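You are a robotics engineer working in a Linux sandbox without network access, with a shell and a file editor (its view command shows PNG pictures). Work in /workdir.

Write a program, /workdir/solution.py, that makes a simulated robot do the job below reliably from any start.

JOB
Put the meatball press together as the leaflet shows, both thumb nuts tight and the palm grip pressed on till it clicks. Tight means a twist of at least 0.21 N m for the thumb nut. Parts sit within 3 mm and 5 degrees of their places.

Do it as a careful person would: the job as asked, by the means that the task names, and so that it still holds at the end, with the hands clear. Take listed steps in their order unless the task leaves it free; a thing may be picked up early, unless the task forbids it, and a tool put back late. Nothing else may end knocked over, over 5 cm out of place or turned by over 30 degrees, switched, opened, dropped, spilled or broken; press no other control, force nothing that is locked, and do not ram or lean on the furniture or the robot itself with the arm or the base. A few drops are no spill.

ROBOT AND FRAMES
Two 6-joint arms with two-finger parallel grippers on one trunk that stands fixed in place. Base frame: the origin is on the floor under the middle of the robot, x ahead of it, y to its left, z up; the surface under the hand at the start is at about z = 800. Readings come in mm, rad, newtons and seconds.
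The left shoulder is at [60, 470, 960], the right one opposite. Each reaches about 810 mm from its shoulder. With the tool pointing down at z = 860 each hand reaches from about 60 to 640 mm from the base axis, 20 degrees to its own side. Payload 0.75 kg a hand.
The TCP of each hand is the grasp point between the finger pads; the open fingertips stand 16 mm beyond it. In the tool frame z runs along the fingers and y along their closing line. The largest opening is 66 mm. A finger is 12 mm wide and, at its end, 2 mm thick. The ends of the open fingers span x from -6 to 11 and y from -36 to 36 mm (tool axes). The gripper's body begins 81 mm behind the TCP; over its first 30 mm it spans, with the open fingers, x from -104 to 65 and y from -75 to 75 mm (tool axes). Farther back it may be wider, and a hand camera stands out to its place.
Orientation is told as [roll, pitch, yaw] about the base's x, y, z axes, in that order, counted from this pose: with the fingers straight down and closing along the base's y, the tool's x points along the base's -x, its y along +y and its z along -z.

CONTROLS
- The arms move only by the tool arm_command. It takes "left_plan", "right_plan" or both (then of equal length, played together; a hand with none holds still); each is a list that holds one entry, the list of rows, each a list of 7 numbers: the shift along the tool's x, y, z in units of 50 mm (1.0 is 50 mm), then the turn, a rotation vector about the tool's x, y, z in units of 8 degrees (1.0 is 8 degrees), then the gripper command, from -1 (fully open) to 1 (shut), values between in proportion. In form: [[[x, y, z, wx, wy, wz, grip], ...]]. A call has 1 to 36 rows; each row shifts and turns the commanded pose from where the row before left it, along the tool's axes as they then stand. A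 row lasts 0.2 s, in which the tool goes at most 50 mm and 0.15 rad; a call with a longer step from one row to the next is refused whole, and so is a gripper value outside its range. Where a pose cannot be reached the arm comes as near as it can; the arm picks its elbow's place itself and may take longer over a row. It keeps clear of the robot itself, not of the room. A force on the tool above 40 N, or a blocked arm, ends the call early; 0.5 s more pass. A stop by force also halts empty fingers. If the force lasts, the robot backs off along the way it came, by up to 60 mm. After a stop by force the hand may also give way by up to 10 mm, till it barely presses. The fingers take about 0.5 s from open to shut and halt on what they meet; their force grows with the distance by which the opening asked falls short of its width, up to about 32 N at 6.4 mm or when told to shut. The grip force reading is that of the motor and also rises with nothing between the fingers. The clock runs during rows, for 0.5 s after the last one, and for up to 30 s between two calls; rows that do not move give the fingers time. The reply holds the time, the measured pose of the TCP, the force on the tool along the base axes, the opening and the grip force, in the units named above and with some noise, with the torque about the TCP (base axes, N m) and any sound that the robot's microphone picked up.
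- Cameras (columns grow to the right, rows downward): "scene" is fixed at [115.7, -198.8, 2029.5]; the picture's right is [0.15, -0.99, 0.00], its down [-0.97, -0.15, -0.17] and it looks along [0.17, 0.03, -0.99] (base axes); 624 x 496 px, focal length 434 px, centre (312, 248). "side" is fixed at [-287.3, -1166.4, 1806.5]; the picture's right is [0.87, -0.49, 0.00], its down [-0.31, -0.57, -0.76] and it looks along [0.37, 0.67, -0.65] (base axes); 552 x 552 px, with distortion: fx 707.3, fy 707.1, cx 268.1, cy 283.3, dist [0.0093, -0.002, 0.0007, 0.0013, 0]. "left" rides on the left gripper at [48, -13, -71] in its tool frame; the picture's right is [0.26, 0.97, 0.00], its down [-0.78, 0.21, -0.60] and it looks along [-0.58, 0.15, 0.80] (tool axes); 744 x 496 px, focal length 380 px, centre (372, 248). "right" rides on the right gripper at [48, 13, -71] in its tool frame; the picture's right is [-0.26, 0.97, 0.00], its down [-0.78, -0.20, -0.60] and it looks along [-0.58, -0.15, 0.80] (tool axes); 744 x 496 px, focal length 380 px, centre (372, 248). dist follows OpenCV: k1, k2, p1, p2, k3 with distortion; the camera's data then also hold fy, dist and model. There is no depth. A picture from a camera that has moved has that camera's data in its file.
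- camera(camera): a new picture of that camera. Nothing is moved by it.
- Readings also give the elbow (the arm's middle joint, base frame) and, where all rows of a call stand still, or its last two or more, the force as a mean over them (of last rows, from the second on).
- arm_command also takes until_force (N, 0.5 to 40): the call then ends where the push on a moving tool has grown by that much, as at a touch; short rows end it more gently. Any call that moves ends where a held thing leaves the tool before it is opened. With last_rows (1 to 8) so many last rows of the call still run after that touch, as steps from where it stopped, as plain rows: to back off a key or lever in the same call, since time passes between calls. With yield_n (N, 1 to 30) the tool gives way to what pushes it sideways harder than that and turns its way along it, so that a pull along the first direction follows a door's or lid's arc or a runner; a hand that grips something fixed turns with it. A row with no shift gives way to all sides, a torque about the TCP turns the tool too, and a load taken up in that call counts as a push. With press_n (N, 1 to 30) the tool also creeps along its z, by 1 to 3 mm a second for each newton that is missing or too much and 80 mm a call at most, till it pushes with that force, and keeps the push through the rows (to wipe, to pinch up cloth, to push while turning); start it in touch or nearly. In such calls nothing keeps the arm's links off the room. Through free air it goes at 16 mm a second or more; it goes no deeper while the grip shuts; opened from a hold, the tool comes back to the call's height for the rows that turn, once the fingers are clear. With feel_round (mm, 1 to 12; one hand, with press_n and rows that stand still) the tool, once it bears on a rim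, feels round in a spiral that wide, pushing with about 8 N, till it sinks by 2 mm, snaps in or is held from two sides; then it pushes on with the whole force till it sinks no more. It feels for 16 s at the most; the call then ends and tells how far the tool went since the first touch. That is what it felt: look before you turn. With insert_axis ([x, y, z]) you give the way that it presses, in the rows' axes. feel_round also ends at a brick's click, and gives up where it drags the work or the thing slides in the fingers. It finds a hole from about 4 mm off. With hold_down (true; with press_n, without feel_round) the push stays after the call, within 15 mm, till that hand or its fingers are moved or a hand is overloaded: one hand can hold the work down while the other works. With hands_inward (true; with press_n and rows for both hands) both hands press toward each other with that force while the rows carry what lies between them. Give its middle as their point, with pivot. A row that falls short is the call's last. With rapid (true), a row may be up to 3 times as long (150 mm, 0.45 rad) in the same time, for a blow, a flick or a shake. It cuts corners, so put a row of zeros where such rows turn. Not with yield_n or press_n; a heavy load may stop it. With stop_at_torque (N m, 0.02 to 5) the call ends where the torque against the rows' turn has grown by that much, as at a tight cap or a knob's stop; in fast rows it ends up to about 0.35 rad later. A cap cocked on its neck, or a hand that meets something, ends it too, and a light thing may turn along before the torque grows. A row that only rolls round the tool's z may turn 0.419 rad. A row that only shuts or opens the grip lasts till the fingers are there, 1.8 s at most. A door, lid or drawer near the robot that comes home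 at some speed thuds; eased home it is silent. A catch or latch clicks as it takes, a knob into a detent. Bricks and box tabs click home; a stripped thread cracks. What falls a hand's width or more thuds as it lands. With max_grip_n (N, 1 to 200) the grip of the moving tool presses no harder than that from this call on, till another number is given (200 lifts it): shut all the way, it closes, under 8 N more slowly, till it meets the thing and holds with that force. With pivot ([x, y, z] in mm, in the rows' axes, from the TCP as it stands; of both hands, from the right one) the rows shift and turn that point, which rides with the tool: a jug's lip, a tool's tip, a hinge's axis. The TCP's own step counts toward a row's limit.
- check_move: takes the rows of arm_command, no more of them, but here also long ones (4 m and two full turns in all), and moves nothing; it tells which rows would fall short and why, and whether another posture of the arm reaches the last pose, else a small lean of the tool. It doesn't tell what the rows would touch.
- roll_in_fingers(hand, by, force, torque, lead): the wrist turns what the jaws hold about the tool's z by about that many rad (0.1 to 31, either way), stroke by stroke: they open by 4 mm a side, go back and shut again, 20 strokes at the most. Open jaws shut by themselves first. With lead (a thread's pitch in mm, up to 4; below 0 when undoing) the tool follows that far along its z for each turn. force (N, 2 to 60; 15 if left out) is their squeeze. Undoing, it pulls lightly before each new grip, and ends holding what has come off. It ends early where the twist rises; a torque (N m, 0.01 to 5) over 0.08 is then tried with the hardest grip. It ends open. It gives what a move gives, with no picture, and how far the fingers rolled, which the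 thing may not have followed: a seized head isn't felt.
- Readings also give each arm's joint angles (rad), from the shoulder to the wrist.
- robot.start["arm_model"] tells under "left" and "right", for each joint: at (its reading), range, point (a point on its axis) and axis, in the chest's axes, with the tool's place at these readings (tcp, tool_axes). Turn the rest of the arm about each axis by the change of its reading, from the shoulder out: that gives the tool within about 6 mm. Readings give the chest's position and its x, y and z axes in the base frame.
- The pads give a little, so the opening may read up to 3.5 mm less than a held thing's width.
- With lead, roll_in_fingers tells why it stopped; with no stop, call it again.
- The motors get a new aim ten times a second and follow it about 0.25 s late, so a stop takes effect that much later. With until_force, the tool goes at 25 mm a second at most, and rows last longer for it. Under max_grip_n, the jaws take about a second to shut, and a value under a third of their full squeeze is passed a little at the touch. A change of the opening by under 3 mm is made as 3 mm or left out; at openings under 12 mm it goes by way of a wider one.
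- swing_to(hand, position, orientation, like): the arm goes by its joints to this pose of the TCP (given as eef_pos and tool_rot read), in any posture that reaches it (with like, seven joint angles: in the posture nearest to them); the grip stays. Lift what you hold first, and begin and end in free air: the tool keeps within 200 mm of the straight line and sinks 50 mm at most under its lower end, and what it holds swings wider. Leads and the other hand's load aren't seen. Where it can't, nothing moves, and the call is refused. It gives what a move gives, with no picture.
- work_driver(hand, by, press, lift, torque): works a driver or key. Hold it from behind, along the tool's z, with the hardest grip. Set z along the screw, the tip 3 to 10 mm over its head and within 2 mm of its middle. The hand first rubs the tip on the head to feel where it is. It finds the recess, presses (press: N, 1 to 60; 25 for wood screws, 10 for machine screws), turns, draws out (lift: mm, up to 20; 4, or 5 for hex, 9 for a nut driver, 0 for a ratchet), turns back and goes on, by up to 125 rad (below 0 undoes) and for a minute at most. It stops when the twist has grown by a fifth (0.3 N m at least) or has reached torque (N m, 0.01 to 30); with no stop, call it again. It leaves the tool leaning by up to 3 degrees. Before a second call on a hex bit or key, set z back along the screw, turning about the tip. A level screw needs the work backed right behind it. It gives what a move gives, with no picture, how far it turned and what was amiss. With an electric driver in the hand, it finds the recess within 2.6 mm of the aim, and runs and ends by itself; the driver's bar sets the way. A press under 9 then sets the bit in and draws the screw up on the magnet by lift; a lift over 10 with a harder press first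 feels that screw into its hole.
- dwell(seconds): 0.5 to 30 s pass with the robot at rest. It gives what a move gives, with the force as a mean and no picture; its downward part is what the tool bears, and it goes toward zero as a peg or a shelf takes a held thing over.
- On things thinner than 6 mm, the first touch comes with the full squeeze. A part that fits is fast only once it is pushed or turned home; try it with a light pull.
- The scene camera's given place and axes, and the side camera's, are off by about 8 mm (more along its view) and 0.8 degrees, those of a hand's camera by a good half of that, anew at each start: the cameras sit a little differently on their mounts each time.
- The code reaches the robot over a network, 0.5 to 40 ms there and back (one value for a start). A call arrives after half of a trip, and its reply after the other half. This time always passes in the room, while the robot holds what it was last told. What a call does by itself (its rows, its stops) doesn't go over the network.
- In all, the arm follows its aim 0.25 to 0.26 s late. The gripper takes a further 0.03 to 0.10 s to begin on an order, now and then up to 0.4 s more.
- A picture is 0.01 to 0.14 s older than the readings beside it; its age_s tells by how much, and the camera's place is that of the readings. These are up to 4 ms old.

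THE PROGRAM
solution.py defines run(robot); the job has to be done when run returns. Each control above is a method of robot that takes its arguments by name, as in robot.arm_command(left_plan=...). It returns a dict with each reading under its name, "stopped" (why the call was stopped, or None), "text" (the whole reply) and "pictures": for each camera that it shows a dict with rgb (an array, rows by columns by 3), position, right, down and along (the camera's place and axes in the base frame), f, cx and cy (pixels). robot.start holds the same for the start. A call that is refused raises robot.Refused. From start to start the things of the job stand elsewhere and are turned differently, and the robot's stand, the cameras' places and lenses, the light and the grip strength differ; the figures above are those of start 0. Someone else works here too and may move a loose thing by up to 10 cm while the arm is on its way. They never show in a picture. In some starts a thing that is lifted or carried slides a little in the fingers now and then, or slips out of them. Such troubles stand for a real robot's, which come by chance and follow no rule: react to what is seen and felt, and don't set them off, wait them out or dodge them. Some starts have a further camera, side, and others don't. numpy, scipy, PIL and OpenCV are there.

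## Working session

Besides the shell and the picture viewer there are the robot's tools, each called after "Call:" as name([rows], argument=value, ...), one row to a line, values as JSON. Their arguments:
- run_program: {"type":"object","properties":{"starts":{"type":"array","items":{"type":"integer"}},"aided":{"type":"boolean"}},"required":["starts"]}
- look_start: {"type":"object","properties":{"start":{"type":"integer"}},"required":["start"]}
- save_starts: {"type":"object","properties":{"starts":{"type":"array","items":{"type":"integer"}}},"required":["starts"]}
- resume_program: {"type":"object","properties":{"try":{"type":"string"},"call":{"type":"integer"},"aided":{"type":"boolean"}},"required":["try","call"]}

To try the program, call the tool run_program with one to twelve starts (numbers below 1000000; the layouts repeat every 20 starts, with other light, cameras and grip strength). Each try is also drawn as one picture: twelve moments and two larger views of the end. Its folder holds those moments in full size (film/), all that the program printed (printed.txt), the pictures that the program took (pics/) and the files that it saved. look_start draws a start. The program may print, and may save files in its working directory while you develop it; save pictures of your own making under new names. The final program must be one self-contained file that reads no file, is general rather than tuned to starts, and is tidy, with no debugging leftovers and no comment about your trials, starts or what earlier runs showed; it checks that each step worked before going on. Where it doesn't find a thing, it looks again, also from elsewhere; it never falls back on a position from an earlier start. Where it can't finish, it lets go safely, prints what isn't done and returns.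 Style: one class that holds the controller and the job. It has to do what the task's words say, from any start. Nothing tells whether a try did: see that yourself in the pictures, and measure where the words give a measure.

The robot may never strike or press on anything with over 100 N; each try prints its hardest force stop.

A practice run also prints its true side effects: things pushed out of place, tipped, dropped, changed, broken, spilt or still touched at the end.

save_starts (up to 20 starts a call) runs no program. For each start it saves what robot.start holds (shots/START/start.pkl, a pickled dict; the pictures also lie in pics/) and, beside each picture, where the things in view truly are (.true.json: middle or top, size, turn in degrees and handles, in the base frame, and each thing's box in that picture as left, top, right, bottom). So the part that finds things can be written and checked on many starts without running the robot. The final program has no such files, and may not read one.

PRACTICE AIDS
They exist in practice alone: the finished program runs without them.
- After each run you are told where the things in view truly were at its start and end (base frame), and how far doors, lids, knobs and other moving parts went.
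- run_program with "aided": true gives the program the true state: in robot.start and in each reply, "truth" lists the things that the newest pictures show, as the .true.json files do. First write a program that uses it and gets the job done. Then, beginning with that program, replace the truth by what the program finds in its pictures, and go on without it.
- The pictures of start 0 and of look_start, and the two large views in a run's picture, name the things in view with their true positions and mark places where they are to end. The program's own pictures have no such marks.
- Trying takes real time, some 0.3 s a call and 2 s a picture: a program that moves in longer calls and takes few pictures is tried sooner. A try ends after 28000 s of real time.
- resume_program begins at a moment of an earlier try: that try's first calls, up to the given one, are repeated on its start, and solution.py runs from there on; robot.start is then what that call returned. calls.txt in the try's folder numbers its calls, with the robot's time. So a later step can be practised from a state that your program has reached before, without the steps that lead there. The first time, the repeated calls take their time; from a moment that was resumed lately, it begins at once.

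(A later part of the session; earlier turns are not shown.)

```bash
cd /workdir; sed -n 521,1000p solution.py
```

```text
        for group, (first, count) in enumerate(((0, 14), (2, 8), (3, 14))):
            start, end = corners[first], corners[first + 1]
            outward = ([1., 0, 0], [0, -side, 1.], [-1., -side, 0])[group]
            rows += [(start + share * (end - start), (end - start) / np.linalg.norm(end - start), outward, BLACK,
                      2 * group + (side > 0), 1.5) for share in np.linspace(.12, .88, count)]
    return Record(**dict(zip(('points', 'tangents', 'outward', 'look', 'group', 'spacing'), map(np.array, zip(*rows)))))


def edges_in(view, model, pose, blockers=()):
    """A model's edges as they lie in a view, and how far (pixels) a twist of the model moves them sideways."""
    points = pose[0] + model.points @ pose[1].T
    pixels, local = project(view, points), (points - view.eye[0]) @ view.eye[1]
    along = project(view, points + model.tangents @ pose[1].T * .1) - pixels
    length = np.linalg.norm(along, axis=1) + 1e-9
    normals = along[:, ::-1] * [-1, 1] / length[:, None]
    outward = project(view, points + model.outward @ pose[1].T * .1) - pixels
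    normals *= np.copysign(1, (outward * normals).sum(1))[:, None]
    depth = np.maximum(local[:, 2:], 1)
    pull = np.c_[normals, -(normals * local[:, :2] / depth).sum(1)] * view.focal / depth @ view.eye[1].T
    shows = (depth[:, 0] > 20) & view.free[nearest_pixels(view, pixels)]
    nearest, backdrop = np.full(len(points), np.inf), np.full(len(points), PLAIN)
    for pieces, (position, axes) in blockers if shows.any() else ():
        eye, ends = (view.eye[0] - position) @ axes, (points - position) @ axes
        for piece in pieces:
            hits = first_hit([piece], eye, ends, .8)
            backdrop[hits < nearest], nearest = piece.look, np.minimum(nearest, hits)
    shows &= nearest > 1
    look = np.where((model.look == RED) & (backdrop == RED), PLAIN, model.look)
    rays, towards = points - view.eye[0], view.balls[:, :3] - view.eye[0]
    share = np.clip(rays @ towards.T / (rays**2).sum(1, keepdims=True), 0, 1)
    shows &= (np.linalg.norm(share[..., None] * rays[:, None] - towards, axis=2) > view.balls[:, 3] + 1).all(1)
    return chosen(Record(points=points, pixels=pixels, normals=normals, look=look, group=model.group,
                         slopes=np.c_[pull, np.cross(points - pose[0], pull)], scale=view.focal / depth[:, 0],
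                         weight=np.minimum(model.spacing * length * 10 / 3, 1)), shows)


def profiles(view, edges, reach):
    """Across each edge point, every half pixel up to reach: how well an edge there suits, and its exact offset."""
    offsets = np.arange(-2 * reach - 4, 2 * reach + 5) / 2
    spots = (edges.pixels[:, None] + offsets[:, None] * edges.normals[:, None]).astype(np.float32)
    tensor = cv2.remap(view.tensor, spots, None, cv2.INTER_CUBIC, borderMode=cv2.BORDER_REPLICATE)
    xx, xy, yy, level = np.moveaxis(tensor, 2, 0)
    x, y = edges.normals.T[..., None]
    across = np.maximum(x * x * xx + x * y * xy + y * y * yy, 1e-6)
    slope = np.sqrt(across)
    before, here, after = slope[:, 3:-5], slope[:, 4:-4], slope[:, 5:-3]
    clean = np.clip(1 - 3 * np.abs(xx + yy - across) / across, 0, 1)[:, 4:-4]
    strength = np.clip((here - 1.5) / level[:, 4:-4] * 12, 0, 1) * clean * (here >= before) * (here > after)
    looks = np.zeros(slope.shape, np.float32)
    for look in np.unique(edges.look):
        looks[edges.look == look] = cv2.remap(view.maps[look], spots[edges.look == look], None, cv2.INTER_LINEAR,
                                              borderMode=cv2.BORDER_REPLICATE)
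    suits = np.where(edges.look[:, None] <= GREY, .6, .3 + .7 * np.clip((looks[:, :-8] - looks[:, 8:]) * 2.5, 0, 1))
    exact = offsets[4:-4] + .25 * np.clip((before - after) / np.minimum(before - 2 * here + after, -1e-6), -1, 1)
    return strength * suits * view.free[nearest_pixels(view, spots[:, 4:-4])], exact


def best_twist(edges, suits, twist, prior, doubt, rng):
    """Searches at random, ever more narrowly, for the further twist that lays the most edges on the picture's."""
    step, reach = np.zeros(6), suits.shape[1] // 4
    rows, stiffness = np.arange(len(suits)), np.linalg.inv(prior)
    for count in (3000, 800, 500, 400):
        tries = step + rng.standard_normal((count, 6)) @ np.linalg.cholesky(doubt).T
        tries[0] = step
        blur = max(1.6, .5 * np.sqrt(((edges.slopes @ doubt) * edges.slopes).sum(1).mean()))
        smooth = cv2.GaussianBlur(suits.astype(np.float32), (0, 1), blur, borderType=cv2.BORDER_CONSTANT)
        smooth = np.minimum(smooth * blur * 2.5, 1)
        columns = np.clip(2 * (tries @ edges.slopes.T + reach) + .5, 0, 4 * reach).astype(np.int32)
        surprise = (((twist + tries) @ stiffness) * (twist + tries)).sum(1)
        scores = smooth[rows, columns] @ edges.weight * 40 / (edges.weight.sum() + 15) - .5 * surprise
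        best = tries[np.argsort(-scores)[:25]]
        step, doubt = best[:6].mean(0), np.cov(best.T) + .01 * doubt
    return step, doubt


def fitted_twist(edges, suits, exact, twist, prior):
    """The further twist that fits best (each stretch of edge may be biased), its covariance, each point's support."""
    groups = np.unique(edges.group)[None] == edges.group[:, None]
    design = np.c_[edges.slopes, (np.c_[groups, np.ones(len(groups))]) * np.hypot(.25, .1 * edges.scale)[:, None]]
    stiffness = np.eye(design.shape[1])
    stiffness[:6, :6] = np.linalg.inv(prior)
    rows, solution = np.arange(len(design)), np.zeros(design.shape[1])
    for width in np.array([2, 1.4, 1, .8])[:, None, None] * np.hypot(.9, .15 * edges.scale)[:, None]:
        liking = suits / (1 + ((exact - (design @ solution)[:, None]) / width)**2)**2
        best = liking.argmax(1)
        support = liking[rows, best] * edges.weight
        normal = (design.T * support * 4) @ design + stiffness
        solution = np.linalg.solve(normal, (design.T * support * 4) @ exact[rows, best] - stiffness[:, :6] @ twist)
    return solution[:6], np.linalg.inv(normal)[:6, :6], support


def align(views, model, pose, prior, blockers, rng):
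    """Fits a model (a function from a view and a pose to its edges) to views, from a pose known up to prior."""
    twist, doubt, fits, blurs = np.zeros(6), prior, 0, []
    for attempt in range(8):
        moved = twisted(pose, twist)
        seen = [(view, edges_in(view, model(view, moved), moved, blockers)) for view in views]
        seen = [(view, edges) for view, edges in seen if edges.weight.sum() > 4]
        if not seen:
            return Record(quality=0., count=0., support=0., surprise=0., blur=0.)
        for number, (_, edges) in enumerate(seen):
            edges.group = edges.group + 1000 * number
        edges = Record(**{name: np.concatenate([getattr(edges, name) for _, edges in seen])
                          for name in vars(seen[0][1])})
        blurs.append(np.sqrt(np.percentile(((edges.slopes @ doubt) * edges.slopes).sum(1), 85)))
        searching = blurs[-1] > 1.3 and attempt < 3 and not fits
        reach = int(min(3 * blurs[-1] + 3, 100)) if searching else 5
        suits, exact = map(np.concatenate, zip(*(profiles(view, part, reach) for view, part in seen)))
        if searching:
            step, doubt = best_twist(edges, suits, twist, prior, doubt, rng)
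            doubt = doubt + np.outer(step, step) * .04
        else:
            step, doubt, support = fitted_twist(edges, suits, exact, twist, prior)
            fits += 1
        twist = twist + step
        if fits and (np.abs(edges.slopes @ step).max() < .6 or fits > 3):
            break
    return Record(twist=twist, spread=doubt, support=support.sum(), count=edges.weight.sum(), blur=blurs[0],
                  quality=support.sum() / edges.weight.sum(), surprise=twist @ np.linalg.solve(prior, twist),
                  edges=edges, shares=support / edges.weight)


def best_alignment(views, model, pose, prior, blockers, rng):
    """The best of several fits where the pose is so little known that one may go astray."""
    fits = [align(views, model, pose, prior, blockers, rng)]
    while fits[-1].blur > 3 and len(fits) < min(1 + fits[0].blur / 3, 6):
        fits.append(align(views, model, pose, prior, blockers, rng))
    return max(fits, key=lambda fit: fit.support / (fit.count + 15) - fit.surprise / 400)


def even_merit(fit):
    """How well a fit suits its view, with a long stretch of edge counting for no more than a short one."""
    if not fit.count:
        return 0.
    weights = fit.edges.weight * np.minimum(5 / np.bincount(fit.edges.group, fit.edges.weight)[fit.edges.group], 1)
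    return (weights @ fit.shares - fit.surprise / 8) / (weights.sum() + 10)


def has_its_colour(views, fits):
    """Whether, in these views, a thing is red or brass just inside those of its fitted edges where it should be."""
    tints = []
    for view, edges in [(view, fit.edges) for view, fit in zip(views, fits) if fit.count]:
        rows, columns = nearest_pixels(view, edges.pixels - edges.normals * np.maximum(1.5 * edges.scale, 2)[:, None])
        tints += list(view.maps[edges.look, rows, columns][np.isin(edges.look, (RED, BRASS))])
    return not tints or np.median(tints) > .15


def contrast(view, sort, poses, gap):
    """For poses that lie close together: the contrast in look across a thing's edges, and how much of them shows."""
    centre = poses[0].mean(0), poses[1][len(poses[1]) // 2]
    model = outline(sort, view, centre)
    model = chosen(model, np.flatnonzero(model.look != PLAIN))
    model = chosen(model, slice(None, None, 1 + len(model.look) // 40))
    at_centre, tangents, outward = (project(view, centre[0] + (model.points + way) @ centre[1].T)
                                    for way in (0, model.tangents, model.outward))
    normals = (tangents - at_centre)[:, ::-1] * [-1, 1]
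    reach = max(1.5, gap * view.focal / np.linalg.norm(centre[0] - view.eye[0]))
    lengths = np.linalg.norm(normals, axis=1) + 1e-9
    normals *= (np.copysign(reach, ((outward - at_centre) * normals).sum(1)) / lengths)[:, None]
    position, axes = onto(inverse(view.eye), poses)
    points = np.c_[model.points, np.ones(len(normals))].T.astype(np.float32)
    x, y, z = (np.c_[axes[:, i], position[:, i]].astype(np.float32) @ points for i in range(3))
    height, width = view.free.shape
    pixels = [(value * view.focal / np.maximum(z, 1) + middle + .5).astype(np.int32)
              for value, middle in zip((x, y), view.middle.tolist())]
    outside, edge, inside = (np.clip(pixels[0] + shift[0], 0, width - 1)
                             + width * np.clip(pixels[1] + shift[1], 0, height - 1)
                             for shift in np.rint([normals.T, 0 * normals.T, -normals.T]).astype(np.int32))
    weights = np.bincount(model.group)[model.group]**-.6 * np.where(model.look == GREY, .3, 1)
    shows = view.free.take(edge) * (weights / (weights.sum() + 1e-6)).astype(np.float32)
    step = view.maps.take(inside + model.look * view.free.size) - view.maps.take(outside + model.look * view.free.size)
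    return (np.clip(step * 2, -.2, 1) * shows).sum(1), shows.sum(1)


def rectangle_in(view, sort, middle, reach):
    """The pose of a coloured slab, within reach (x, y) of middle, that suits a view from above best, and how well."""
    piece, step = sort.shape[0], 3.
    grid, stencil = ((np.moveaxis(np.mgrid[-x:x + 1, -y:y + 1, :1], 0, -1) * step)[:, :, 0]
                     for x, y in ((piece.half[:2] + more + 20) // step for more in (reach, .35 * piece.half[1::-1])))
    spots = project(view, middle + grid + UP * (piece.centre + piece.half))
    top = cv2.remap(view.maps[piece.look], spots.astype(np.float32), None, cv2.INTER_LINEAR)
    found = []
    for yaw in np.arange(-.35, .351, .005):
        outside = (np.abs(stencil @ spin(2, yaw))[..., :2] - piece.half[:2]).max(-1)
        weights = np.clip(-outside / step, -1, 1) * np.where(np.abs(outside) < 18, 1, .1 * (outside < 0))
        scores = cv2.filter2D(top, -1, weights, borderType=cv2.BORDER_CONSTANT) / weights[weights > 0].sum()
        found.append(((middle + grid.reshape(-1, 3)[scores.argmax()], spin(2, yaw)), scores.max()))
    return max(found, key=lambda entry: entry[1])


class PressAssembler:
    """The controller for both arms and the job that they do."""

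    class Trouble(Exception):
        """A step that did not work."""

    def __init__(self, robot):
        self.robot = robot
        self.mishaps = self.Trouble, robot.Refused, np.linalg.LinAlgError
        self.reply = robot.start
        self.rng = np.random.default_rng(0)
        self.spread = np.zeros((0, 0))
        self.arm = {hand: Record(errors=np.zeros(len(ARM_SPREAD)), slot=self.new_unknowns(ARM_SPREAD),
                                 goal=self.joints(hand), last_seen=self.joints(hand), slack=np.zeros(6),
                                 friction=FRICTION.copy(), opening=FULL_OPENING, held=None, push=0., free=True,
                                 eye=self.nominal_eye(hand)) for hand in HANDS}
        self.steps = leaflet_seats()
        self.parts, self.misses, self.tried = [], [], []
        self.unseen, self.tight = [UNSEEN_PARTS], False
        self.last_known, self.changes = np.zeros(3), np.zeros(TABLE_GRID.shape[:2])
        self.board = self.base = self.first_sight = None

    # ------------------------------------------------------------ readings and kinematics

    def joints(self, hand):
        """The joint angles as read, refined by the finer reading of the tool's pose."""
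        angles = np.delete(self.reply[hand + '_joint angles'], 2) * READING_SIGN[hand]
        origins, frames = links(angles)
        axes = frames[range(6), :, JOINT_AXIS]
        slope = np.cross(axes, origins[6] - origins[:6]).T
        miss = self.reply[hand + '_eef_pos'] - SHOULDER[hand] - origins[6]
        return angles + np.linalg.solve(slope.T @ slope + np.eye(6) * 250**2, slope.T @ miss)

    def note(self, reply):
        """Takes in new readings. An arm that stands free creeps towards its aim, so its next move counts from them."""
        left = np.exp((self.reply['time'] - reply['time']) / CREEP_TIME)
        self.reply = reply
        for hand, arm in self.arm.items():
            if arm.free:
                arm.goal, arm.slack = self.joints(hand), arm.slack * left

    def rest(self):
        """Lets the arms come to a stand."""
        self.note(self.robot.dwell(seconds=.5))

    def nominal_eye(self, hand):
        """The given pose of a hand's camera in its tool frame."""
        picture = self.reply['pictures'][hand]
        origins, frames = links(self.joints(hand))
        axes = Rotation.from_matrix(np.c_[picture['right'], picture['down'], picture['along']]).as_matrix()
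        return (picture['position'] - SHOULDER[hand] - origins[6]) @ frames[5], frames[5].T @ axes

    def tool_pose(self, hand, angles=None, errors=None):
        """Where the tool truly is at these readings."""
        angles = self.joints(hand) if angles is None else angles
        errors = self.arm[hand].errors if errors is None else errors
        origins, frames = links(angles + errors[..., OFFSET] + errors[..., PLAY]
                                + errors[..., FLEX] * weight_torques(angles)[0])
        return onto((SHOULDER[hand] + errors[..., STAND], turn(errors[..., LEAN])),
                    (origins[..., 6, :], frames[..., 5, :, :]))

    def eye_pose(self, hand, angles=None, errors=None):
        """Where a hand's camera truly is at these readings."""
        errors = self.arm[hand].errors if errors is None else errors
        return onto(self.tool_pose(hand, angles, errors), twisted(self.arm[hand].eye, errors[..., MOUNT]))

    def readings_for(self, hand, position, axes):
        """The readings at which the tool truly has this pose; NaN beyond the joints' ranges."""
        errors = self.arm[hand].errors
        lean = turn(errors[LEAN])
        angles = joint_angles((position - SHOULDER[hand] - errors[STAND]) @ lean, lean.T @ axes)
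        angles = angles - errors[OFFSET] - errors[PLAY]
        angles = angles - errors[FLEX] * weight_torques(angles)[0]
        return np.where(((angles > JOINT_LOW) & (angles < JOINT_HIGH)).all(-1, keepdims=True), angles, np.nan)

    def reach(self, hand, pose):
        """The readings for a pose that the arm has to get to."""
        angles = self.readings_for(hand, *pose)
        if np.isnan(angles).any():
            raise self.Trouble(f'the {hand} arm cannot reach a place')
        return angles

    def width(self, hand):
        """The fingers' opening as read."""
        return self.reply[hand + '_grip_width']

    # ------------------------------------------------------------ moving

    def aims(self, hand, path, pushes):
        """The poses to command, from now on, that lead the joints along path despite sag, friction and a push down."""
        arm = self.arm[hand]
        path, push = np.vstack([arm.goal, path]), np.r_[arm.push, pushes]
        slack = [arm.slack]
        for step in np.diff(path, axis=0):
            slack.append(np.clip(slack[-1] + step / 6e-4, -1, 1))
        own, carried = weight_torques(path, (arm.held.kind.mass if arm.held else 0.) - push[:, None, None] / 9.81)
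        origins, frames = links(path + arm.friction * slack - SAG * own - GIVE * carried)
        return origins[:, 6], frames[:, 5], slack

    def follow(self, hand, path, openings=None, touching=False, push=0.):
        """Plays one row for each set of joint angles, and tells whether all were played.

        Unless touching, a stop is trouble and the next move counts from the readings.
        """
        arm = self.arm[hand]
        path = np.array(path, float)
        openings = [arm.opening] * len(path) if openings is None else openings
        pushes = np.linspace(arm.push, push, len(path) + 1)[1:]
        positions, axes, slack = self.aims(hand, path, pushes)
        back = np.swapaxes(axes[:-1], 1, 2)
        shifts, turns = apply(back, np.diff(positions, axis=0)), turn_vector(back @ axes[1:])
        if np.linalg.norm(shifts, axis=1).max() > 49 or np.linalg.norm(turns, axis=1).max() > .147:
            shares = np.linspace(0, 1, 2 * len(path) + 1)[1:]
            halves = resampled(np.vstack([arm.goal, path]), shares, np.arange(len(path) + 1))
            return self.follow(hand, halves, np.repeat(openings, 2), touching, push)
        rows = np.c_[shifts / 50, turns / np.radians(8), np.clip(1 - 2 * np.array(openings) / FULL_OPENING, -1, 1)]
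        arm.free = False
        for first in range(0, len(rows), 36):
            last = min(first + 36, len(rows))
            self.note(self.robot.arm_command(**{hand + '_plan': [rows[first:last].tolist()]}))
            arm.goal, arm.slack = path[last - 1], slack[last]
            arm.opening, arm.push = openings[last - 1], pushes[last - 1]
            if self.reply['stopped']:
                arm.goal, arm.slack, arm.push = self.joints(hand), np.zeros(6), 0.
                if not touching:
                    raise self.Trouble(f'the {hand} arm was stopped: {self.reply["stopped"]}')
                return False
        if not touching:
            arm.goal, arm.free = self.joints(hand), True
        return True

    def sweep(self, way, speed=30., rate=.085):
        """Rows along a way through joint space, given by its corners, at about this speed (mm) and rate (rad) each."""
        way = resampled(way, np.linspace(0, 1, 8 * len(way) - 7), np.arange(len(way)))
        origins, frames = links(way)
        shifts = np.linalg.norm(np.diff(origins[:, 6], axis=0), axis=1)
        twists = np.linalg.norm(turn_vector(np.swapaxes(frames[:-1, 5], 1, 2) @ frames[1:, 5]), axis=1)
        steps = np.abs(np.diff(way, axis=0)).max(1)
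        rows = np.r_[0, np.cumsum(np.max([shifts / speed, twists / rate, steps / .15], 0) + 1e-9)]
        return resampled(way, eased(int(1 + rows[-1])), rows)

    def line(self, hand, start, end, speed=10., rate=.05):
        """Rows that take the tool straight from one pose to another."""
        twist = turn_vector(end[1] @ start[1].T)
        t = eased(int(1 + max(np.linalg.norm(end[0] - start[0]) / speed, np.linalg.norm(twist) / rate)))[:, None]
        return self.reach(hand, (start[0] + t * (end[0] - start[0]), turn(t * twist) @ start[1]))

    def slide(self, hand, pose, speed=10., touching=False):
        """Moves the tool straight to a pose."""
        path = self.line(hand, self.tool_pose(hand, self.arm[hand].goal), pose, speed)
        return self.follow(hand, np.vstack([path, path[-1]]), touching=touching)

    def miss(self, hand, pose, points=((0, 0, 0),)):
        """How far these points (tool frame) are at most from where a pose would have them: level, and in height."""
        position, axes = self.tool_pose(hand)
        miss = position - pose[0] + np.array(points, float) @ (axes - pose[1]).T
        return np.array([np.hypot(*miss.T[:2]).max(), np.abs(miss[:, 2]).max()])

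    def settle(self, hand, pose, points=((0, 0, 0),), across=.5, along=1.5):
        """Corrects the tool's pose till these points (tool frame) are in place; lets up where it is blocked."""
        arm, target, in_vain = self.arm[hand], self.reach(hand, pose), np.zeros(6)
        self.rest()
        for _ in range(8):
            if (self.miss(hand, pose, points) < [across, along]).all():
                break
            before, slack = self.joints(hand), arm.slack
            self.follow(hand, np.vstack([self.sweep([arm.goal, target], 10.), target]))
            in_vain += target - arm.goal
            if np.linalg.norm(links(target + in_vain)[0][6] - links(target)[0][6]) > 16:
                self.follow(hand, self.sweep([arm.goal, arm.goal - in_vain], 10.))
                break
            reversed_ = (slack * arm.slack < -.8) & (np.abs(target - before) > 2e-3) & np.isin(range(6), (1, 2))
            shortfall = (target - arm.goal) * arm.slack * reversed_
            arm.friction = np.clip(arm.friction + .15 * shortfall, .6 * FRICTION, 1.5 * FRICTION)

    def grip(self, hand, opening, rows=2):
        """Sets the fingers' opening with the arm at rest."""
        return self.follow(hand, [self.arm[hand].goal] * rows, [opening] * rows, touching=True)

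    # ------------------------------------------------------------ keeping clear

    def balls(self, hand, angles, opening, hold=None):
        """Centres (for each set of readings) and radii of balls that cover an arm, with a part that it holds."""
        local = hand_balls(hand, opening)
        if hold:
            cover = thing_balls(hold.kind)
            local = np.vstack([local, np.c_[hold.pose[0] + cover[:, :3] @ hold.pose[1].T, cover[:, 3]]])
        position, axes = self.tool_pose(hand, angles)
        origins = SHOULDER[hand] + links(angles)[0]
        t = np.linspace(0, 1, 8)[:, None]
        limbs = [origins[:, 2:3] + t * (origins[:, 4:5] - origins[:, 2:3]),
                 origins[:, :1] + t[4:] * (origins[:, 2:3] - origins[:, :1])]
        centres = np.concatenate([position[:, None] + local[:, :3] @ np.swapaxes(axes, 1, 2), *limbs], 1)
        return centres.astype(np.float32), np.r_[local[:, 3], [45] * 12].astype(np.float32)

    def obstacles(self, skip=()):
        """Pairs of a pose and the pieces that stand there."""
        found = [((np.zeros(3), np.eye(3)), ROBOT_STAND), (self.board.pose, SURROUNDINGS + self.unseen),
                 (onto(self.board.pose, (LEAFLET_FOOT, spin(1, LEAFLET_LEAN))), [LEAFLET])]
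        return found + [(item.pose, solids(item.kind)) for item in [self.base] + self.parts
                        if not item.hand and not any(item is other for other in skip)]

    def clearance(self, hand, angles, opening, hold=None, skip=(), others=None):
        """The least gap (up to 30 mm) between an arm and all else; others: the other arm's readings to allow for."""
        gaps = np.full(len(angles), -100.)
        reached = ~np.isnan(angles).any(1)
        if not reached.any():
            return gaps
        centres, radii = self.balls(hand, angles[reached], opening, hold)
        groups = [np.arange(len(radii) - 12), np.arange(len(radii) - 12, len(radii))]
        least = np.full(len(centres), 30.)
        for group in groups:
            middle = centres[:, group].mean(1)
            span = (np.linalg.norm(centres[:, group] - middle[:, None], axis=2) + radii[group]).max() + 30
            for (position, axes), pieces in self.obstacles(skip):
                for piece in pieces:
                    if piece.centre[2] > 700 and group is groups[1]:
                        continue
                    near = (distance_to(piece, (middle - position) @ axes) < span) & (least > -2)
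                    if near.any():
                        points = (centres[near][:, group] - position.astype(np.float32)) @ axes.astype(np.float32)
                        least[near] = np.minimum(least[near], (distance_to(piece, points) - radii[group]).min(1))
        for readings in [self.joints(OTHER[hand])] if others is None else others:
            theirs, sizes = self.balls(OTHER[hand], readings[None], self.width(OTHER[hand]), self.arm[OTHER[hand]].held)
            apart = np.linalg.norm(centres[:, ::-3, None] - theirs[0, ::-3], axis=3) - radii[::-3, None] - sizes[::-3]
            least = np.minimum(least, apart.min((1, 2)) - 20)
        folded = (angles[reached, 4] > 1.65) & (np.abs(angles[reached, 5]) > 1.9)
        gaps[reached] = np.where(folded, -100, least)
        return gaps

    def ways(self, hand, start, goal):
        """Ways through joint space, by their corners: straight, with the arm lifted, and along arcs of the tool."""
        lift = np.array([0, -1, .15, 0, .5, 0])
        ways = [[start, start + first * lift, goal + second * lift, goal]
                for first, second in product((0, .1, .2, .3, .45, .6), repeat=2)]
        for _ in range(100):
            stray = self.rng.normal(0, [.15, .15, .25, .3, .3, .3], (2, 6)) + self.rng.uniform(0, .7, (2, 1)) * lift
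            ways.append([start, start + self.rng.uniform(0, .4) * (goal - start) + stray[0],
                         goal + self.rng.uniform(0, .4) * (start - goal) + stray[1], goal])
        t = np.linspace(0, 1, 13)[:, None]
        positions, axes = self.tool_pose(hand, start + t * (goal - start))
        for reach in np.linspace(.3, 1, 160)**2:
            late = np.outer([1, 2], UP) * (positions[-1, 2] - positions[0, 2]) / 3 * self.rng.uniform()
            first, second = self.rng.normal([0, 0, 100], [50, 70, 100], (2, 3)) * reach - late
            arc = positions[0] + t * (positions[-1] - positions[0]) + 3 * t * (1 - t) * ((1 - t) * first + t * second)
            way = np.vstack([start, self.readings_for(hand, arc, axes)[1:-1], goal])
            if np.abs(np.diff(way, axis=0)).max() < .6:
                ways.append(way)
        return [np.clip(way, np.minimum(JOINT_LOW, start), np.maximum(JOINT_HIGH, start)) for way in ways]

    def varied(self, hand, way):
        """A way like this one, with a stretch of it straightened and shifted, mostly downwards."""
        t = np.linspace(0, 1, 13)[:, None]
        middle, breadth = self.rng.uniform(), self.rng.uniform(.15, .5)
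        bump = np.exp(-((t - middle) / breadth)**2) * np.minimum(np.minimum(t, 1 - t) * 6, 1)
        corners = resampled(way, t[:, 0], marks_along(way))
        corners += bump * self.rng.uniform(0, .3) * (way[0] + t * (way[-1] - way[0]) - corners)
        positions, axes = self.tool_pose(hand, corners)
        corners[1:-1] = self.readings_for(hand, positions + bump * self.rng.normal([0, 0, -10], 18), axes)[1:-1]
        return corners if np.abs(np.diff(corners, axis=0)).max() < .6 else way

    def route(self, hand, goal, opening):
        """A short, free way: low and over the board with a part in the hand, high while a part is astray."""
        def rated(way):
            marks = marks_along(way)
            along = np.linspace(0, marks[-1], int(3 + marks[-1] / 16))
            samples = resampled(way, along / marks[-1], marks)
            x, _, z = ((SHOULDER[hand] + links(samples)[0][:, 6] - self.board.pose[0]) @ self.board.pose[1]).T
            if arm.held:
                risk = np.maximum(np.abs(x) - 70, 0) / 25 + z / 70
            else:
                risk = np.maximum(160 - z, 0) / (10 if astray else 200)
            wanted = np.minimum(26 if arm.held else 22,
                                np.minimum(ends[0] + along / 6, ends[1] + (marks[-1] - along) / 6) - 2)
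            return Record(way=way, cost=marks[-1] * (1 + risk.mean()), samples=samples, wanted=wanted, gap=-np.inf)

        def keeps(option, least):
            for stride in (5, 1):
                gaps = self.clearance(hand, option.samples[::stride], opening, arm.held)
                option.gap = (gaps - option.wanted[::stride]).min()
                if option.gap < least:
                    return False
            return True

        arm, astray = self.arm[hand], self.unknown_parts()
        ends = self.clearance(hand, np.array([arm.goal, goal]), opening, arm.held)
        best = Record(way=None, gap=-14.)
        for _ in range(3):
            for option in sorted(map(rated, self.ways(hand, arm.goal, goal)), key=lambda option: option.cost):
                if best.gap < 0 and keeps(option, best.gap):
```

```bash
cd /workdir; sed -n 1001,1400p solution.py
```

```text
                    best = option
            if best.gap > -8:
                break
        if best.way is None:
            raise self.Trouble(f'the {hand} arm has no free way')
        for _ in range(200 if arm.held else 0):
            option = rated(self.varied(hand, best.way))
            if option.cost < best.cost and keeps(option, min(best.gap, 0)):
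                best = option
        return best.way

    def travel(self, hand, goal, opening=None):
        """Takes an arm through free air to the given readings."""
        arm = self.arm[hand]
        opening = arm.opening if opening is None else opening
        way = self.route(hand, goal, max(opening, self.width(hand)))
        path = np.vstack([self.sweep(way, 20, .07) if arm.held else self.sweep(way), goal])
        self.follow(hand, path, [opening] * len(path))

    # ------------------------------------------------------------ choosing grips

    @staticmethod
    def grip_poses(sort, heading, tilt, roll, depth=1.):
        """Tool poses, in a part's axes, that put the pads on it.

        A depth below 1 takes the part nearer to the fingertips, and one below FIRM_DEPTH also higher up.
        """
        axes = attitude(heading, tilt, roll)
        corners = np.array([[-1.5, 0, 16], [8.3, 0, 16]])
        lowest = corners[np.argmin((axes @ corners.T)[..., 2, :], -1)]
        drop = np.maximum(apply(axes, PAD - lowest)[..., 2], 1)
        share = np.minimum((sort.grip_at - sort.tip_floor) / drop, np.maximum(depth, FIRM_DEPTH))
        level = np.minimum(sort.grip_at + 10 * np.maximum(FIRM_DEPTH - depth, 0), sort.height - 3 + share * drop)
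        touch = lowest + share[..., None] * (PAD - lowest) + [0, sort.offset, 0]
        return UP * level[..., None] - apply(axes, touch), axes

    def rate_poses(self, hand, stages, skip):
        """The cost of each of a set of tool paths, given as stages of (positions, axes, opening)."""
        gap, cost = np.full(len(stages[0][0]), 12.), 0
        for position, axes, opening in stages:
            angles = self.readings_for(hand, position, axes)
            angles[gap < -1.5] = np.nan
            gap = np.minimum(gap, self.clearance(hand, angles, opening, skip=skip, others=()))
            room = np.minimum(np.minimum((angles - JOINT_LOW) * [1, 1, .4, 1, 1, 1], JOINT_HIGH - angles), .3)
            cramped = (40 * (.3 - room)**2 + .5 * (.33 / (room + .03) - 1)**2).sum(1)
            cost = np.maximum(cost, cramped + .3 * angles[:, 3]**2 + .1 * angles[:, 5]**2)
        return np.where(gap > -1.5, cost + 12 / (np.maximum(gap, 0) + .5) + 10 * np.maximum(-gap, 0), np.inf)

    def rate_picks(self, hand, part, pose, grips):
        """The cost of taking a part, at this pose, with each of these grips; more where the camera can't see it."""
        position, axes = onto(pose, grips)
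        wide = min(part.kind.width + 14, FULL_OPENING)
        stages = [(position - back * axes[..., 2], axes, wide) for back in (0, 15, 30, APPROACH)]
        middle, eyes = pose[0] + pose[1] @ part.kind.middle, onto(stages[-1][:2], self.arm[hand].eye)[0]
        hidden = sum(first_hit(pieces, (middle - place) @ frame, (eyes - place) @ frame, 0) < 1
                     for pieces, (place, frame) in self.blockers(part))
        return self.rate_poses(hand, stages + [(position + UP * 20, axes, part.kind.width)], [part]) + 4 * hidden

    def rate_placings(self, hand, part, seat, grips):
        """The cost of lowering a part onto its seat with each of these grips, and of leaving it there."""
        position, axes = onto(self.seat_pose(seat), grips)
        loose = min(part.kind.width + 9, FULL_OPENING)
        stages = [(position + UP * rise, axes, part.kind.width) for rise in np.linspace(seat.drop + 14, 0, 5)[:-1]]
        stages = [(position - back * axes[..., 2] + UP * 2, axes, loose) for back in (0, 20, 45)] + stages
        return self.rate_poses(hand, stages, [part, self.guide(DIE)] if part.kind is RING else [part])

    def seat_pose(self, seat):
        """Where a seat is at present."""
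        return onto(self.base.pose, (np.array([0, seat.y, seat.z]), np.eye(3)))

    def guide(self, sort):
        """The thing of this sort, which guides a later part to its seat."""
        return self.base if sort is BASE else next(part for part in self.parts if part.kind is sort)

    def grip_choices(self, sort, depths, tilts):
        """All grips on a sort of part at these depths and tilts (degrees); the heading changes fastest."""
        headings = np.arange(-180, 180, 10) if sort.round else np.r_[sort.headings, np.add(sort.headings, 180)]
        depth, roll, tilt, heading = map(np.ravel, np.meshgrid(depths, (0, 180), tilts, headings, indexing='ij'))
        cost = roll / 180 + 10 * (1 - depth)**2 + 3 * (1 - depth) + 10 * (sort is RING) * (depth < FIRM_DEPTH)
        return Record(poses=self.grip_poses(sort, *np.radians([heading, tilt, roll]), depth), count=len(headings),
                      depth=depth, cost=cost)

    def novelty(self, hand, grips):
        """A cost for grips that are like those which have been tried in vain."""
        return sum(2.5 * (np.abs(grips[1][:, 2, 2] - plan.grip[1][2, 2]) < .06)
                   + 2.5 * (grips[1][..., 2] @ plan.grip[1][:, 2] > .95)
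                   for plan in self.tried if plan.hand == hand)

    def choose_grip(self, parts, seats, depths):
        """The best way to take one of these parts to one of these seats, with the fingers at one of these depths."""
        sort = parts[0].kind
        choices = self.grip_choices(sort, depths, np.arange(0, 76, 5))
        grips = choices.poses
        liking = choices.cost + ((lean_of(grips[1] @ DOWN) - sort.tilt) / 12)**2
        stances = [(part, part.pose) for part in parts]
        stances += [(part, onto(pose, flipped(sort)))
                    for part, pose in stances if sort.reversible and lean_of(pose[1]) > 45]
        best = Record(cost=np.inf, strain=np.inf)
        for hand in HANDS:
            picks = [self.rate_picks(hand, part, pose, grips) for part, pose in stances]
            for seat in seats if np.isfinite(picks).any() else ():
                placing = self.rate_placings(hand, parts[0], seat, grips)
                if sort.round:
                    placing = np.repeat(placing.reshape(-1, choices.count).min(1), choices.count)
                else:
                    placing = np.repeat(placing.reshape(-1, 2, choices.count // 2).min(1, keepdims=True), 2, 1).ravel()
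                for (part, pose), picking in zip(stances, picks):
                    cost = picking + placing + liking + self.novelty(hand, grips)
                    i = np.argmin(cost)
                    if cost[i] < best.cost:
                        best = Record(cost=cost[i], hand=hand, part=part, origin=pose, seat=seat, direct=True,
                                      grip=(grips[0][i], grips[1][i]), depth=choices.depth[i],
                                      strain=picking[i] + choices.cost[i])
        return best

    def choose_any_grip(self, part, seat):
        """The best way to take a part only to lay it down anew: also by its underside, a bar also off its middle."""
        sort = part.kind
        widest = max(solids(sort), key=lambda piece: piece.half[0])
        sides = [(sort, (np.array([0., y, 0]), np.eye(3))) for y in ((0, 20, -20, 35, -35) if sort is BRIDGE else (0,))]
        if 180 in sort.lies:
            sides.append((Record(**{**vars(sort), 'grip_at': sort.height - widest.centre[2], 'tip_floor': 2}),
                          flipped(sort)))
        best = Record(cost=np.inf)
        for hand, (side, frame) in product(HANDS, sides):
            choices = self.grip_choices(side, DEPTHS, np.arange(0, 101, 10))
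            grips = onto(frame, choices.poses)
            cost = (self.rate_picks(hand, part, part.pose, grips) + choices.cost + self.novelty(hand, grips)
                    + np.maximum(lean_of(grips[1] @ DOWN) - 45, 0) / 3 + abs(frame[0][1]) / 5)
            i = np.argmin(cost)
            if cost[i] < best.cost:
                best = Record(cost=cost[i], hand=hand, part=part, origin=part.pose, seat=seat, direct=False,
                              grip=(grips[0][i], grips[1][i]), depth=choices.depth[i])
        return best

    def choose_shift(self, plan):
        """For a part that can only be pinched by its edge: a short, level shift that lets it be gripped in full."""
        part, hand = plan.part, plan.hand
        position, axes = raised(onto(plan.origin, plan.grip), 2)
        hold, best = Record(kind=part.kind, pose=inverse(plan.grip)), Record(cost=np.inf, shift=None)
        for length, direction in product((20, 40), spin(2, np.radians(np.arange(0, 360, 30)))[..., 0]):
            shift = length * direction
            positions = position + np.outer(np.linspace(0, 1, 6), shift)
            angles = self.readings_for(hand, positions, np.broadcast_to(axes, (len(positions), 3, 3)))
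            gaps = self.clearance(hand, angles, part.kind.width, hold, [part], others=())
            if gaps.min() > min(gaps[0], 2) - 1 > -10:
                part.pose = plan.origin[0] + shift, plan.origin[1]
                cost = self.choose_grip([part], [plan.seat], DEPTHS[:1]).cost + length / 10
                if cost < best.cost:
                    best = Record(cost=cost, shift=shift)
        part.pose = plan.origin
        return best.shift

    def choose_resting_place(self, hand):
        """The tool's pose that sets its part down on a free stretch of the board, as upright as can be."""
        part = self.arm[hand].held
        spots = np.array([(x, y * SIDE[hand], 14.) for x in range(-40, 71, 10) for y in range(140, 341, 10)])
        room = np.min([distance_to(piece, spots) for piece in SURROUNDINGS[2:]], 0)
        spots = self.board.pose[0] + spots @ self.board.pose[1].T
        for item in [self.base] + [other for other in self.parts if not other.hand]:
            room = np.minimum(room, np.min([distance_to(piece, (spots - item.pose[0]) @ item.pose[1])
                                            for piece in solids(item.kind)], 0) / 1.5)
        stretch = np.abs(np.linalg.norm(spots - SHOULDER[hand], axis=1) - 480)
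        spot = spots[np.argmax(np.minimum(room, 50) - stretch / 20)]
        rise, heading, tilt, roll = map(np.ravel, np.meshgrid([0, 7, 14], range(0, 360, 10), range(0, 71, 5), (0, 180)))
        axes = attitude(*np.radians([heading, tilt, roll]))
        rims = np.vstack([border(piece)[0] + UP * end * piece.half[2]
                          for piece in solids(part.kind) for end in (-1, 1)])
        positions = spot - apply(axes, part.pose[0] + part.pose[1] @ part.kind.middle)
        positions[:, 2] = self.base.pose[0][2] + rise - (axes[:, 2] @ (part.pose[0] + rims @ part.pose[1].T).T).min(1)
        stages = [(positions - back * axes[..., 2], axes, min(part.kind.width + 9, FULL_OPENING)) for back in (0, 30)]
        stages.append((positions + UP * 35, axes, part.kind.width))
        angles = self.readings_for(hand, positions + UP * 8, axes)
        gaps = self.clearance(hand, angles, self.width(hand), part, others=())
        cost = self.rate_poses(hand, stages, ()) + lean_of(axes @ part.pose[1]) / 2 + rise / 3
        cost += 2 * np.maximum(2 - gaps, 0)
        if np.isinf(cost.min()):
            raise self.Trouble(f'there is no room for the {part.kind.name}')
        return positions[cost.argmin()], axes[cost.argmin()]

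    # ------------------------------------------------------------ choosing views

    def viewpoint(self, hand, target, distance, slope, bearing=None, best_roll=0., skip=(), others=None):
        """Readings at which a hand's camera sees target freely, from about that far and that steeply (degrees)."""
        arm = self.arm[hand]
        if bearing is None:
            bearing = bearing_of(target - SHOULDER[hand])
        swing, dip, far, roll = map(np.ravel, np.meshgrid(
            np.radians(np.arange(-90, 91, 15)), np.radians(np.clip(slope + np.array([-24, -12, 0, 12, 24]), 0, 90)),
            distance * np.array([.85, 1, 1.25, 1.6]), np.radians(np.arange(-120, 121, 30))))
        sight = attitude(bearing + swing, np.pi / 2 - dip, roll)
        axes = sight @ spin(1, .36) @ spin(0, .14 * SIDE[hand])
        eyes = target - sight[..., 2] * far[:, None]
        angles = self.readings_for(hand, eyes - axes @ arm.eye[0], axes)
        room = np.minimum(angles - JOINT_LOW, JOINT_HIGH - angles)
        cost = ((swing / .6)**2 + ((np.degrees(dip) - slope) / 15)**2 + (np.log(far / distance) / .25)**2
                + (roll - best_roll)**2 + (np.maximum(.3 - room, 0)**2).sum(1) * 30
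                + .15 * ((angles - arm.goal)**2).sum(1))
        order = np.argsort(cost)[:min(np.isfinite(cost).sum(), 400)]
        order = order[self.clearance(hand, angles[order], FULL_OPENING, others=others) > 16][:60]
        if not len(order):
            return None
        rays = target + (eyes[order] - target)[:, None] * np.linspace(.12, 1, 30)[:, None]
        other = self.arm[OTHER[hand]]
        centres, radii = self.balls(OTHER[hand], self.joints(OTHER[hand])[None], other.opening)
        gap = (np.linalg.norm(rays[:, :, None] - centres[0, ::2], axis=3) - radii[::2]).min((1, 2))
        for (position, frame), pieces in self.obstacles(skip)[2:]:
            for piece in pieces:
                gap = np.minimum(gap, distance_to(piece, (rays - position) @ frame).min(1) + 12 * (piece.half[0] < 6))
        return angles[order[np.argmin(cost[order] + np.clip(15 - gap, 0, 20) / 4)]]

    def park(self, hand):
        """Draws an arm back, up and to its own side."""
        rest = self.readings_for(hand, SHOULDER[hand] + [190, -60 * SIDE[hand], 190], attitude(-.3 * SIDE[hand], .3))
        if np.abs(self.arm[hand].goal - rest).max() > .08:
            self.travel(hand, rest)


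    # ------------------------------------------------------------ what is known, and how well

    def new_unknowns(self, spreads):
        """Adds unknowns to the common covariance and tells where they are in it."""
        first = len(self.spread)
        self.spread = np.pad(self.spread, (0, len(spreads)))
        self.spread[first:, first:] = np.diag(np.square(spreads))
        return slice(first, len(self.spread))

    def new_thing(self, sort, pose, spreads):
        """A thing; while a hand holds it, its pose is counted in that hand's tool frame."""
        return Record(kind=sort, pose=pose, slot=self.new_unknowns(spreads), hand=None, seat=None)

    def pose_of(self, item):
        """A thing's pose in the base frame, whether it is held or not."""
        return onto(self.tool_pose(item.hand), item.pose) if item.hand else item.pose

    def reset(self, item, pose, spreads, follows=None, about=None):
        """Gives a thing a new pose, known up to these spreads beyond what is unknown of the thing that it follows."""
        item.pose = pose
        step = np.eye(len(self.spread))
        step[item.slot] = 0
        if follows:
            step[item.slot, follows.slot] = carry(pose[0] - follows.pose[0])
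        self.spread = step @ self.spread @ step.T
        self.loosen([item], spreads, about)

    def loosen(self, items, spreads, about=None):
        """Allows for these things having moved together by about that much."""
        about = items[0].pose[0] if about is None else about
        effect = np.zeros((len(self.spread), 6))
        for item in items:
            effect[item.slot] = carry(item.pose[0] - about) * spreads
        self.spread += effect @ effect.T

    def forget_play(self, hand, angles):
        """What was learnt about the joints' play holds less, the farther they have moved since."""
        arm = self.arm[hand]
        keep = np.exp(-.03 - np.linalg.norm(angles - arm.last_seen) / .25)
        index = np.r_[arm.slot][PLAY]
        arm.errors[PLAY] *= keep
        self.spread[index] *= keep
        self.spread[:, index] *= keep
        self.spread[index, index] += (1 - keep**2) * ARM_SPREAD[PLAY]**2
        arm.last_seen = angles

    def arm_slopes(self, hand, pose_at, about, angles=None):
        """How a pose on an arm twists about a point with each unknown."""
        arm = self.arm[hand]
        steps = np.diag(ARM_SPREAD * 1e-3)
        positions, axes = pose_at(hand, angles, arm.errors + np.vstack([0 * ARM_SPREAD, steps]))
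        slopes = np.zeros((6, len(self.spread)))
        twists = np.c_[positions[1:] - positions[0], turn_vector(axes[1:] @ axes[0].T)]
        slopes[:, arm.slot] = twists.T / steps.diagonal()
        return carry(about - positions[0]) @ slopes

    def thing_slopes(self, item):
        """How a thing twists with each unknown."""
        slopes, axes = np.zeros((6, len(self.spread))), np.eye(3)
        if item.hand:
            slopes = self.arm_slopes(item.hand, self.tool_pose, self.pose_of(item)[0])
            axes = self.tool_pose(item.hand)[1]
        slopes[:, item.slot] = np.kron(np.eye(2), axes)
        return slopes

    def correct(self, fit, final=True):
        """Takes a fitted twist, which depends on the unknowns by the fit's slopes, into all that is known."""
        gain = np.linalg.solve(fit.prior, fit.slopes @ self.spread).T
        change = gain @ fit.twist
        for arm in self.arm.values():
            arm.errors = arm.errors + change[arm.slot]
        for item in [self.board, self.base] + self.parts:
            item.pose = twisted(item.pose, change[item.slot])
        if final:
            self.spread -= gain @ (fit.prior - fit.spread) @ gain.T
            self.spread = (self.spread + self.spread.T) / 2

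    # ------------------------------------------------------------ looking

    def blockers(self, item=None):
        """The pieces that may hide a thing, with their poses."""
        return [([piece for piece in other.kind.shape if piece.hides], self.pose_of(other))
                for other in [self.base] + self.parts if other is not item]

    def view_from(self, hand):
        """A new picture from a hand, with the readings that go with it."""
        self.rest()
        view = prepare(self.robot.camera(camera=hand)['pictures'][hand])
        view.hand, view.angles, view.opening = hand, self.joints(hand), self.width(hand)
        centres, radii = self.balls(OTHER[hand], self.joints(OTHER[hand])[None], self.width(OTHER[hand]))
        view.balls = np.c_[centres[0], radii]
        return view

    def observe_fingers(self, views):
        """Finds from a hand's own fingertips how its camera is mounted."""
        hand, origin = views[0].hand, (np.zeros(3), np.eye(3))
        for final in (False, True)[len(views) == 1:]:
            mount = twisted(self.arm[hand].eye, self.arm[hand].errors[MOUNT])
            slopes = np.zeros((6, len(self.spread)))
            slopes[:, self.arm[hand].slot][:, MOUNT] = -carry(-mount[0])
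            prior = slopes @ self.spread @ slopes.T + FIT_FLOOR
            own = [Record(**{**vars(view), 'eye': mount, 'balls': view.balls[:0]}) for view in views]
            fit = best_alignment(own, finger_outline, origin, prior, (), self.rng)
            if fit.quality > .4 and fit.surprise < 40:
                fit.slopes, fit.prior = slopes, prior
                self.correct(fit, final)

    def cover_fingers(self, view):
        """Rules out the part of a view that the hand's own fingers take up."""
        mount = twisted(self.arm[view.hand].eye, self.arm[view.hand].errors[MOUNT])
        covered = np.zeros(view.free.shape, np.uint8)
        for side in (-1, 1):
            corners = np.array([(x, side * (view.opening / 2 + y), z) for z, x0, x1, y0, y1 in FINGER[:5]
                                for x, y in ((x0, y0), (x1, y0), (x0, y1), (x1 - .25 * (y1 - y0), y1))])
            cv2.fillConvexPoly(covered, cv2.convexHull(project(view, corners, mount).astype(np.int32)), 1)
        view.free &= cv2.dilate(covered, np.ones((7, 7), np.uint8)) == 0

    def trial(self, view, item):
        """Fits a thing to a view, as far as what is known allows."""
        view.eye, pose = self.eye_pose(view.hand, view.angles), self.pose_of(item)
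        if not in_view(view, pose[0] + pose[1] @ item.kind.middle, np.hypot(item.kind.radius, item.kind.height / 2)):
            return Record(good=False, quality=0., count=0., support=0., surprise=0.)
        slopes = self.thing_slopes(item) - self.arm_slopes(view.hand, self.eye_pose, pose[0], view.angles)
        prior = slopes @ self.spread @ slopes.T + FIT_FLOOR
        fit = best_alignment([view], partial(outline, item.kind), pose, prior, self.blockers(item), self.rng)
        fit.good = fit.quality > .25 and fit.support * fit.quality > 1.5 + .4 * min(fit.blur, 12) and fit.surprise < 45
        fit.slopes, fit.prior = slopes, prior
        return fit

    def allow_for_jolt(self, item):
        """Allows for a thing having hung on its way down to its seat, or been pushed."""
        if item.seat:
            self.loosen([item], [1.5, 1.5, 5, .08, .08, .01])
        else:
            riders = [part for part in self.parts if part.seat and item is self.base]
            self.loosen([item] + riders, [6, 6, .2, .003, .003, .07])

    def observe(self, view, item, wary=False):
        """Fits a thing to a view; if wary, also as it may be after a jolt. A good fit corrects all that is known."""
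        fit = self.trial(view, item)
        if wary and fit.count and (fit.quality < .7 or not fit.good):
            calm = self.spread.copy()
            self.allow_for_jolt(item)
            jolted = self.trial(view, item)
            if jolted.good and jolted.support > (fit.support + .14 * jolted.count + 3 if fit.surprise < 45 else 10):
                fit = jolted
            else:
                self.spread = calm
        for _ in range(2):
            if fit.good and item is self.base and np.linalg.norm(fit.twist * [1, 1, 1, 300, 300, 300]) > 10:
                self.correct(fit, final=False)
                fit = self.trial(view, item)
        if fit.good:
            self.correct(fit)
        view.eye = self.eye_pose(view.hand, view.angles)
        return fit

    def retrace(self, part, views):
        """Looks whether a held part has slid in the fingers, and takes a new pose that suits clearly better."""
        def merit(pose):
            part.pose = pose
            return np.mean([even_merit(self.trial(view, part)) for view in views])

        tool, before, calm = self.tool_pose(part.hand), part.pose, self.spread.copy()
        best, found = 1.1 * merit(before) + .04, None
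        if best > .55:
            return
        twist = np.kron(np.eye(2), tool[1]) @ carry(before[0] - PAD) * [4, .7, 4, .02, .14, .03]
        self.loosen([part], [.5, .3, .5, .005, .01, .005], PAD)
        for down, ahead in ((0, 0), (8, 0), (16, 0), (24, 0), (-8, 0), (0, 9), (0, -9)):
            start = raised(onto(tool, before), -down)
            start = start[0] + np.cross(UP, tool[1][:, 1]) * ahead, start[1]
            fit = best_alignment(views, partial(outline, part.kind), start, twist @ twist.T + FIT_FLOOR,
                                 self.blockers(part), self.rng)
            if fit.count:
                pose = onto(inverse(tool), twisted(start, fit.twist))
                score = merit(pose) - np.linalg.norm(pose[0] - before[0]) / 700
                if score > best:
                    best, found = score, pose
        part.pose = found or before
        self.spread = calm
        if found:
```

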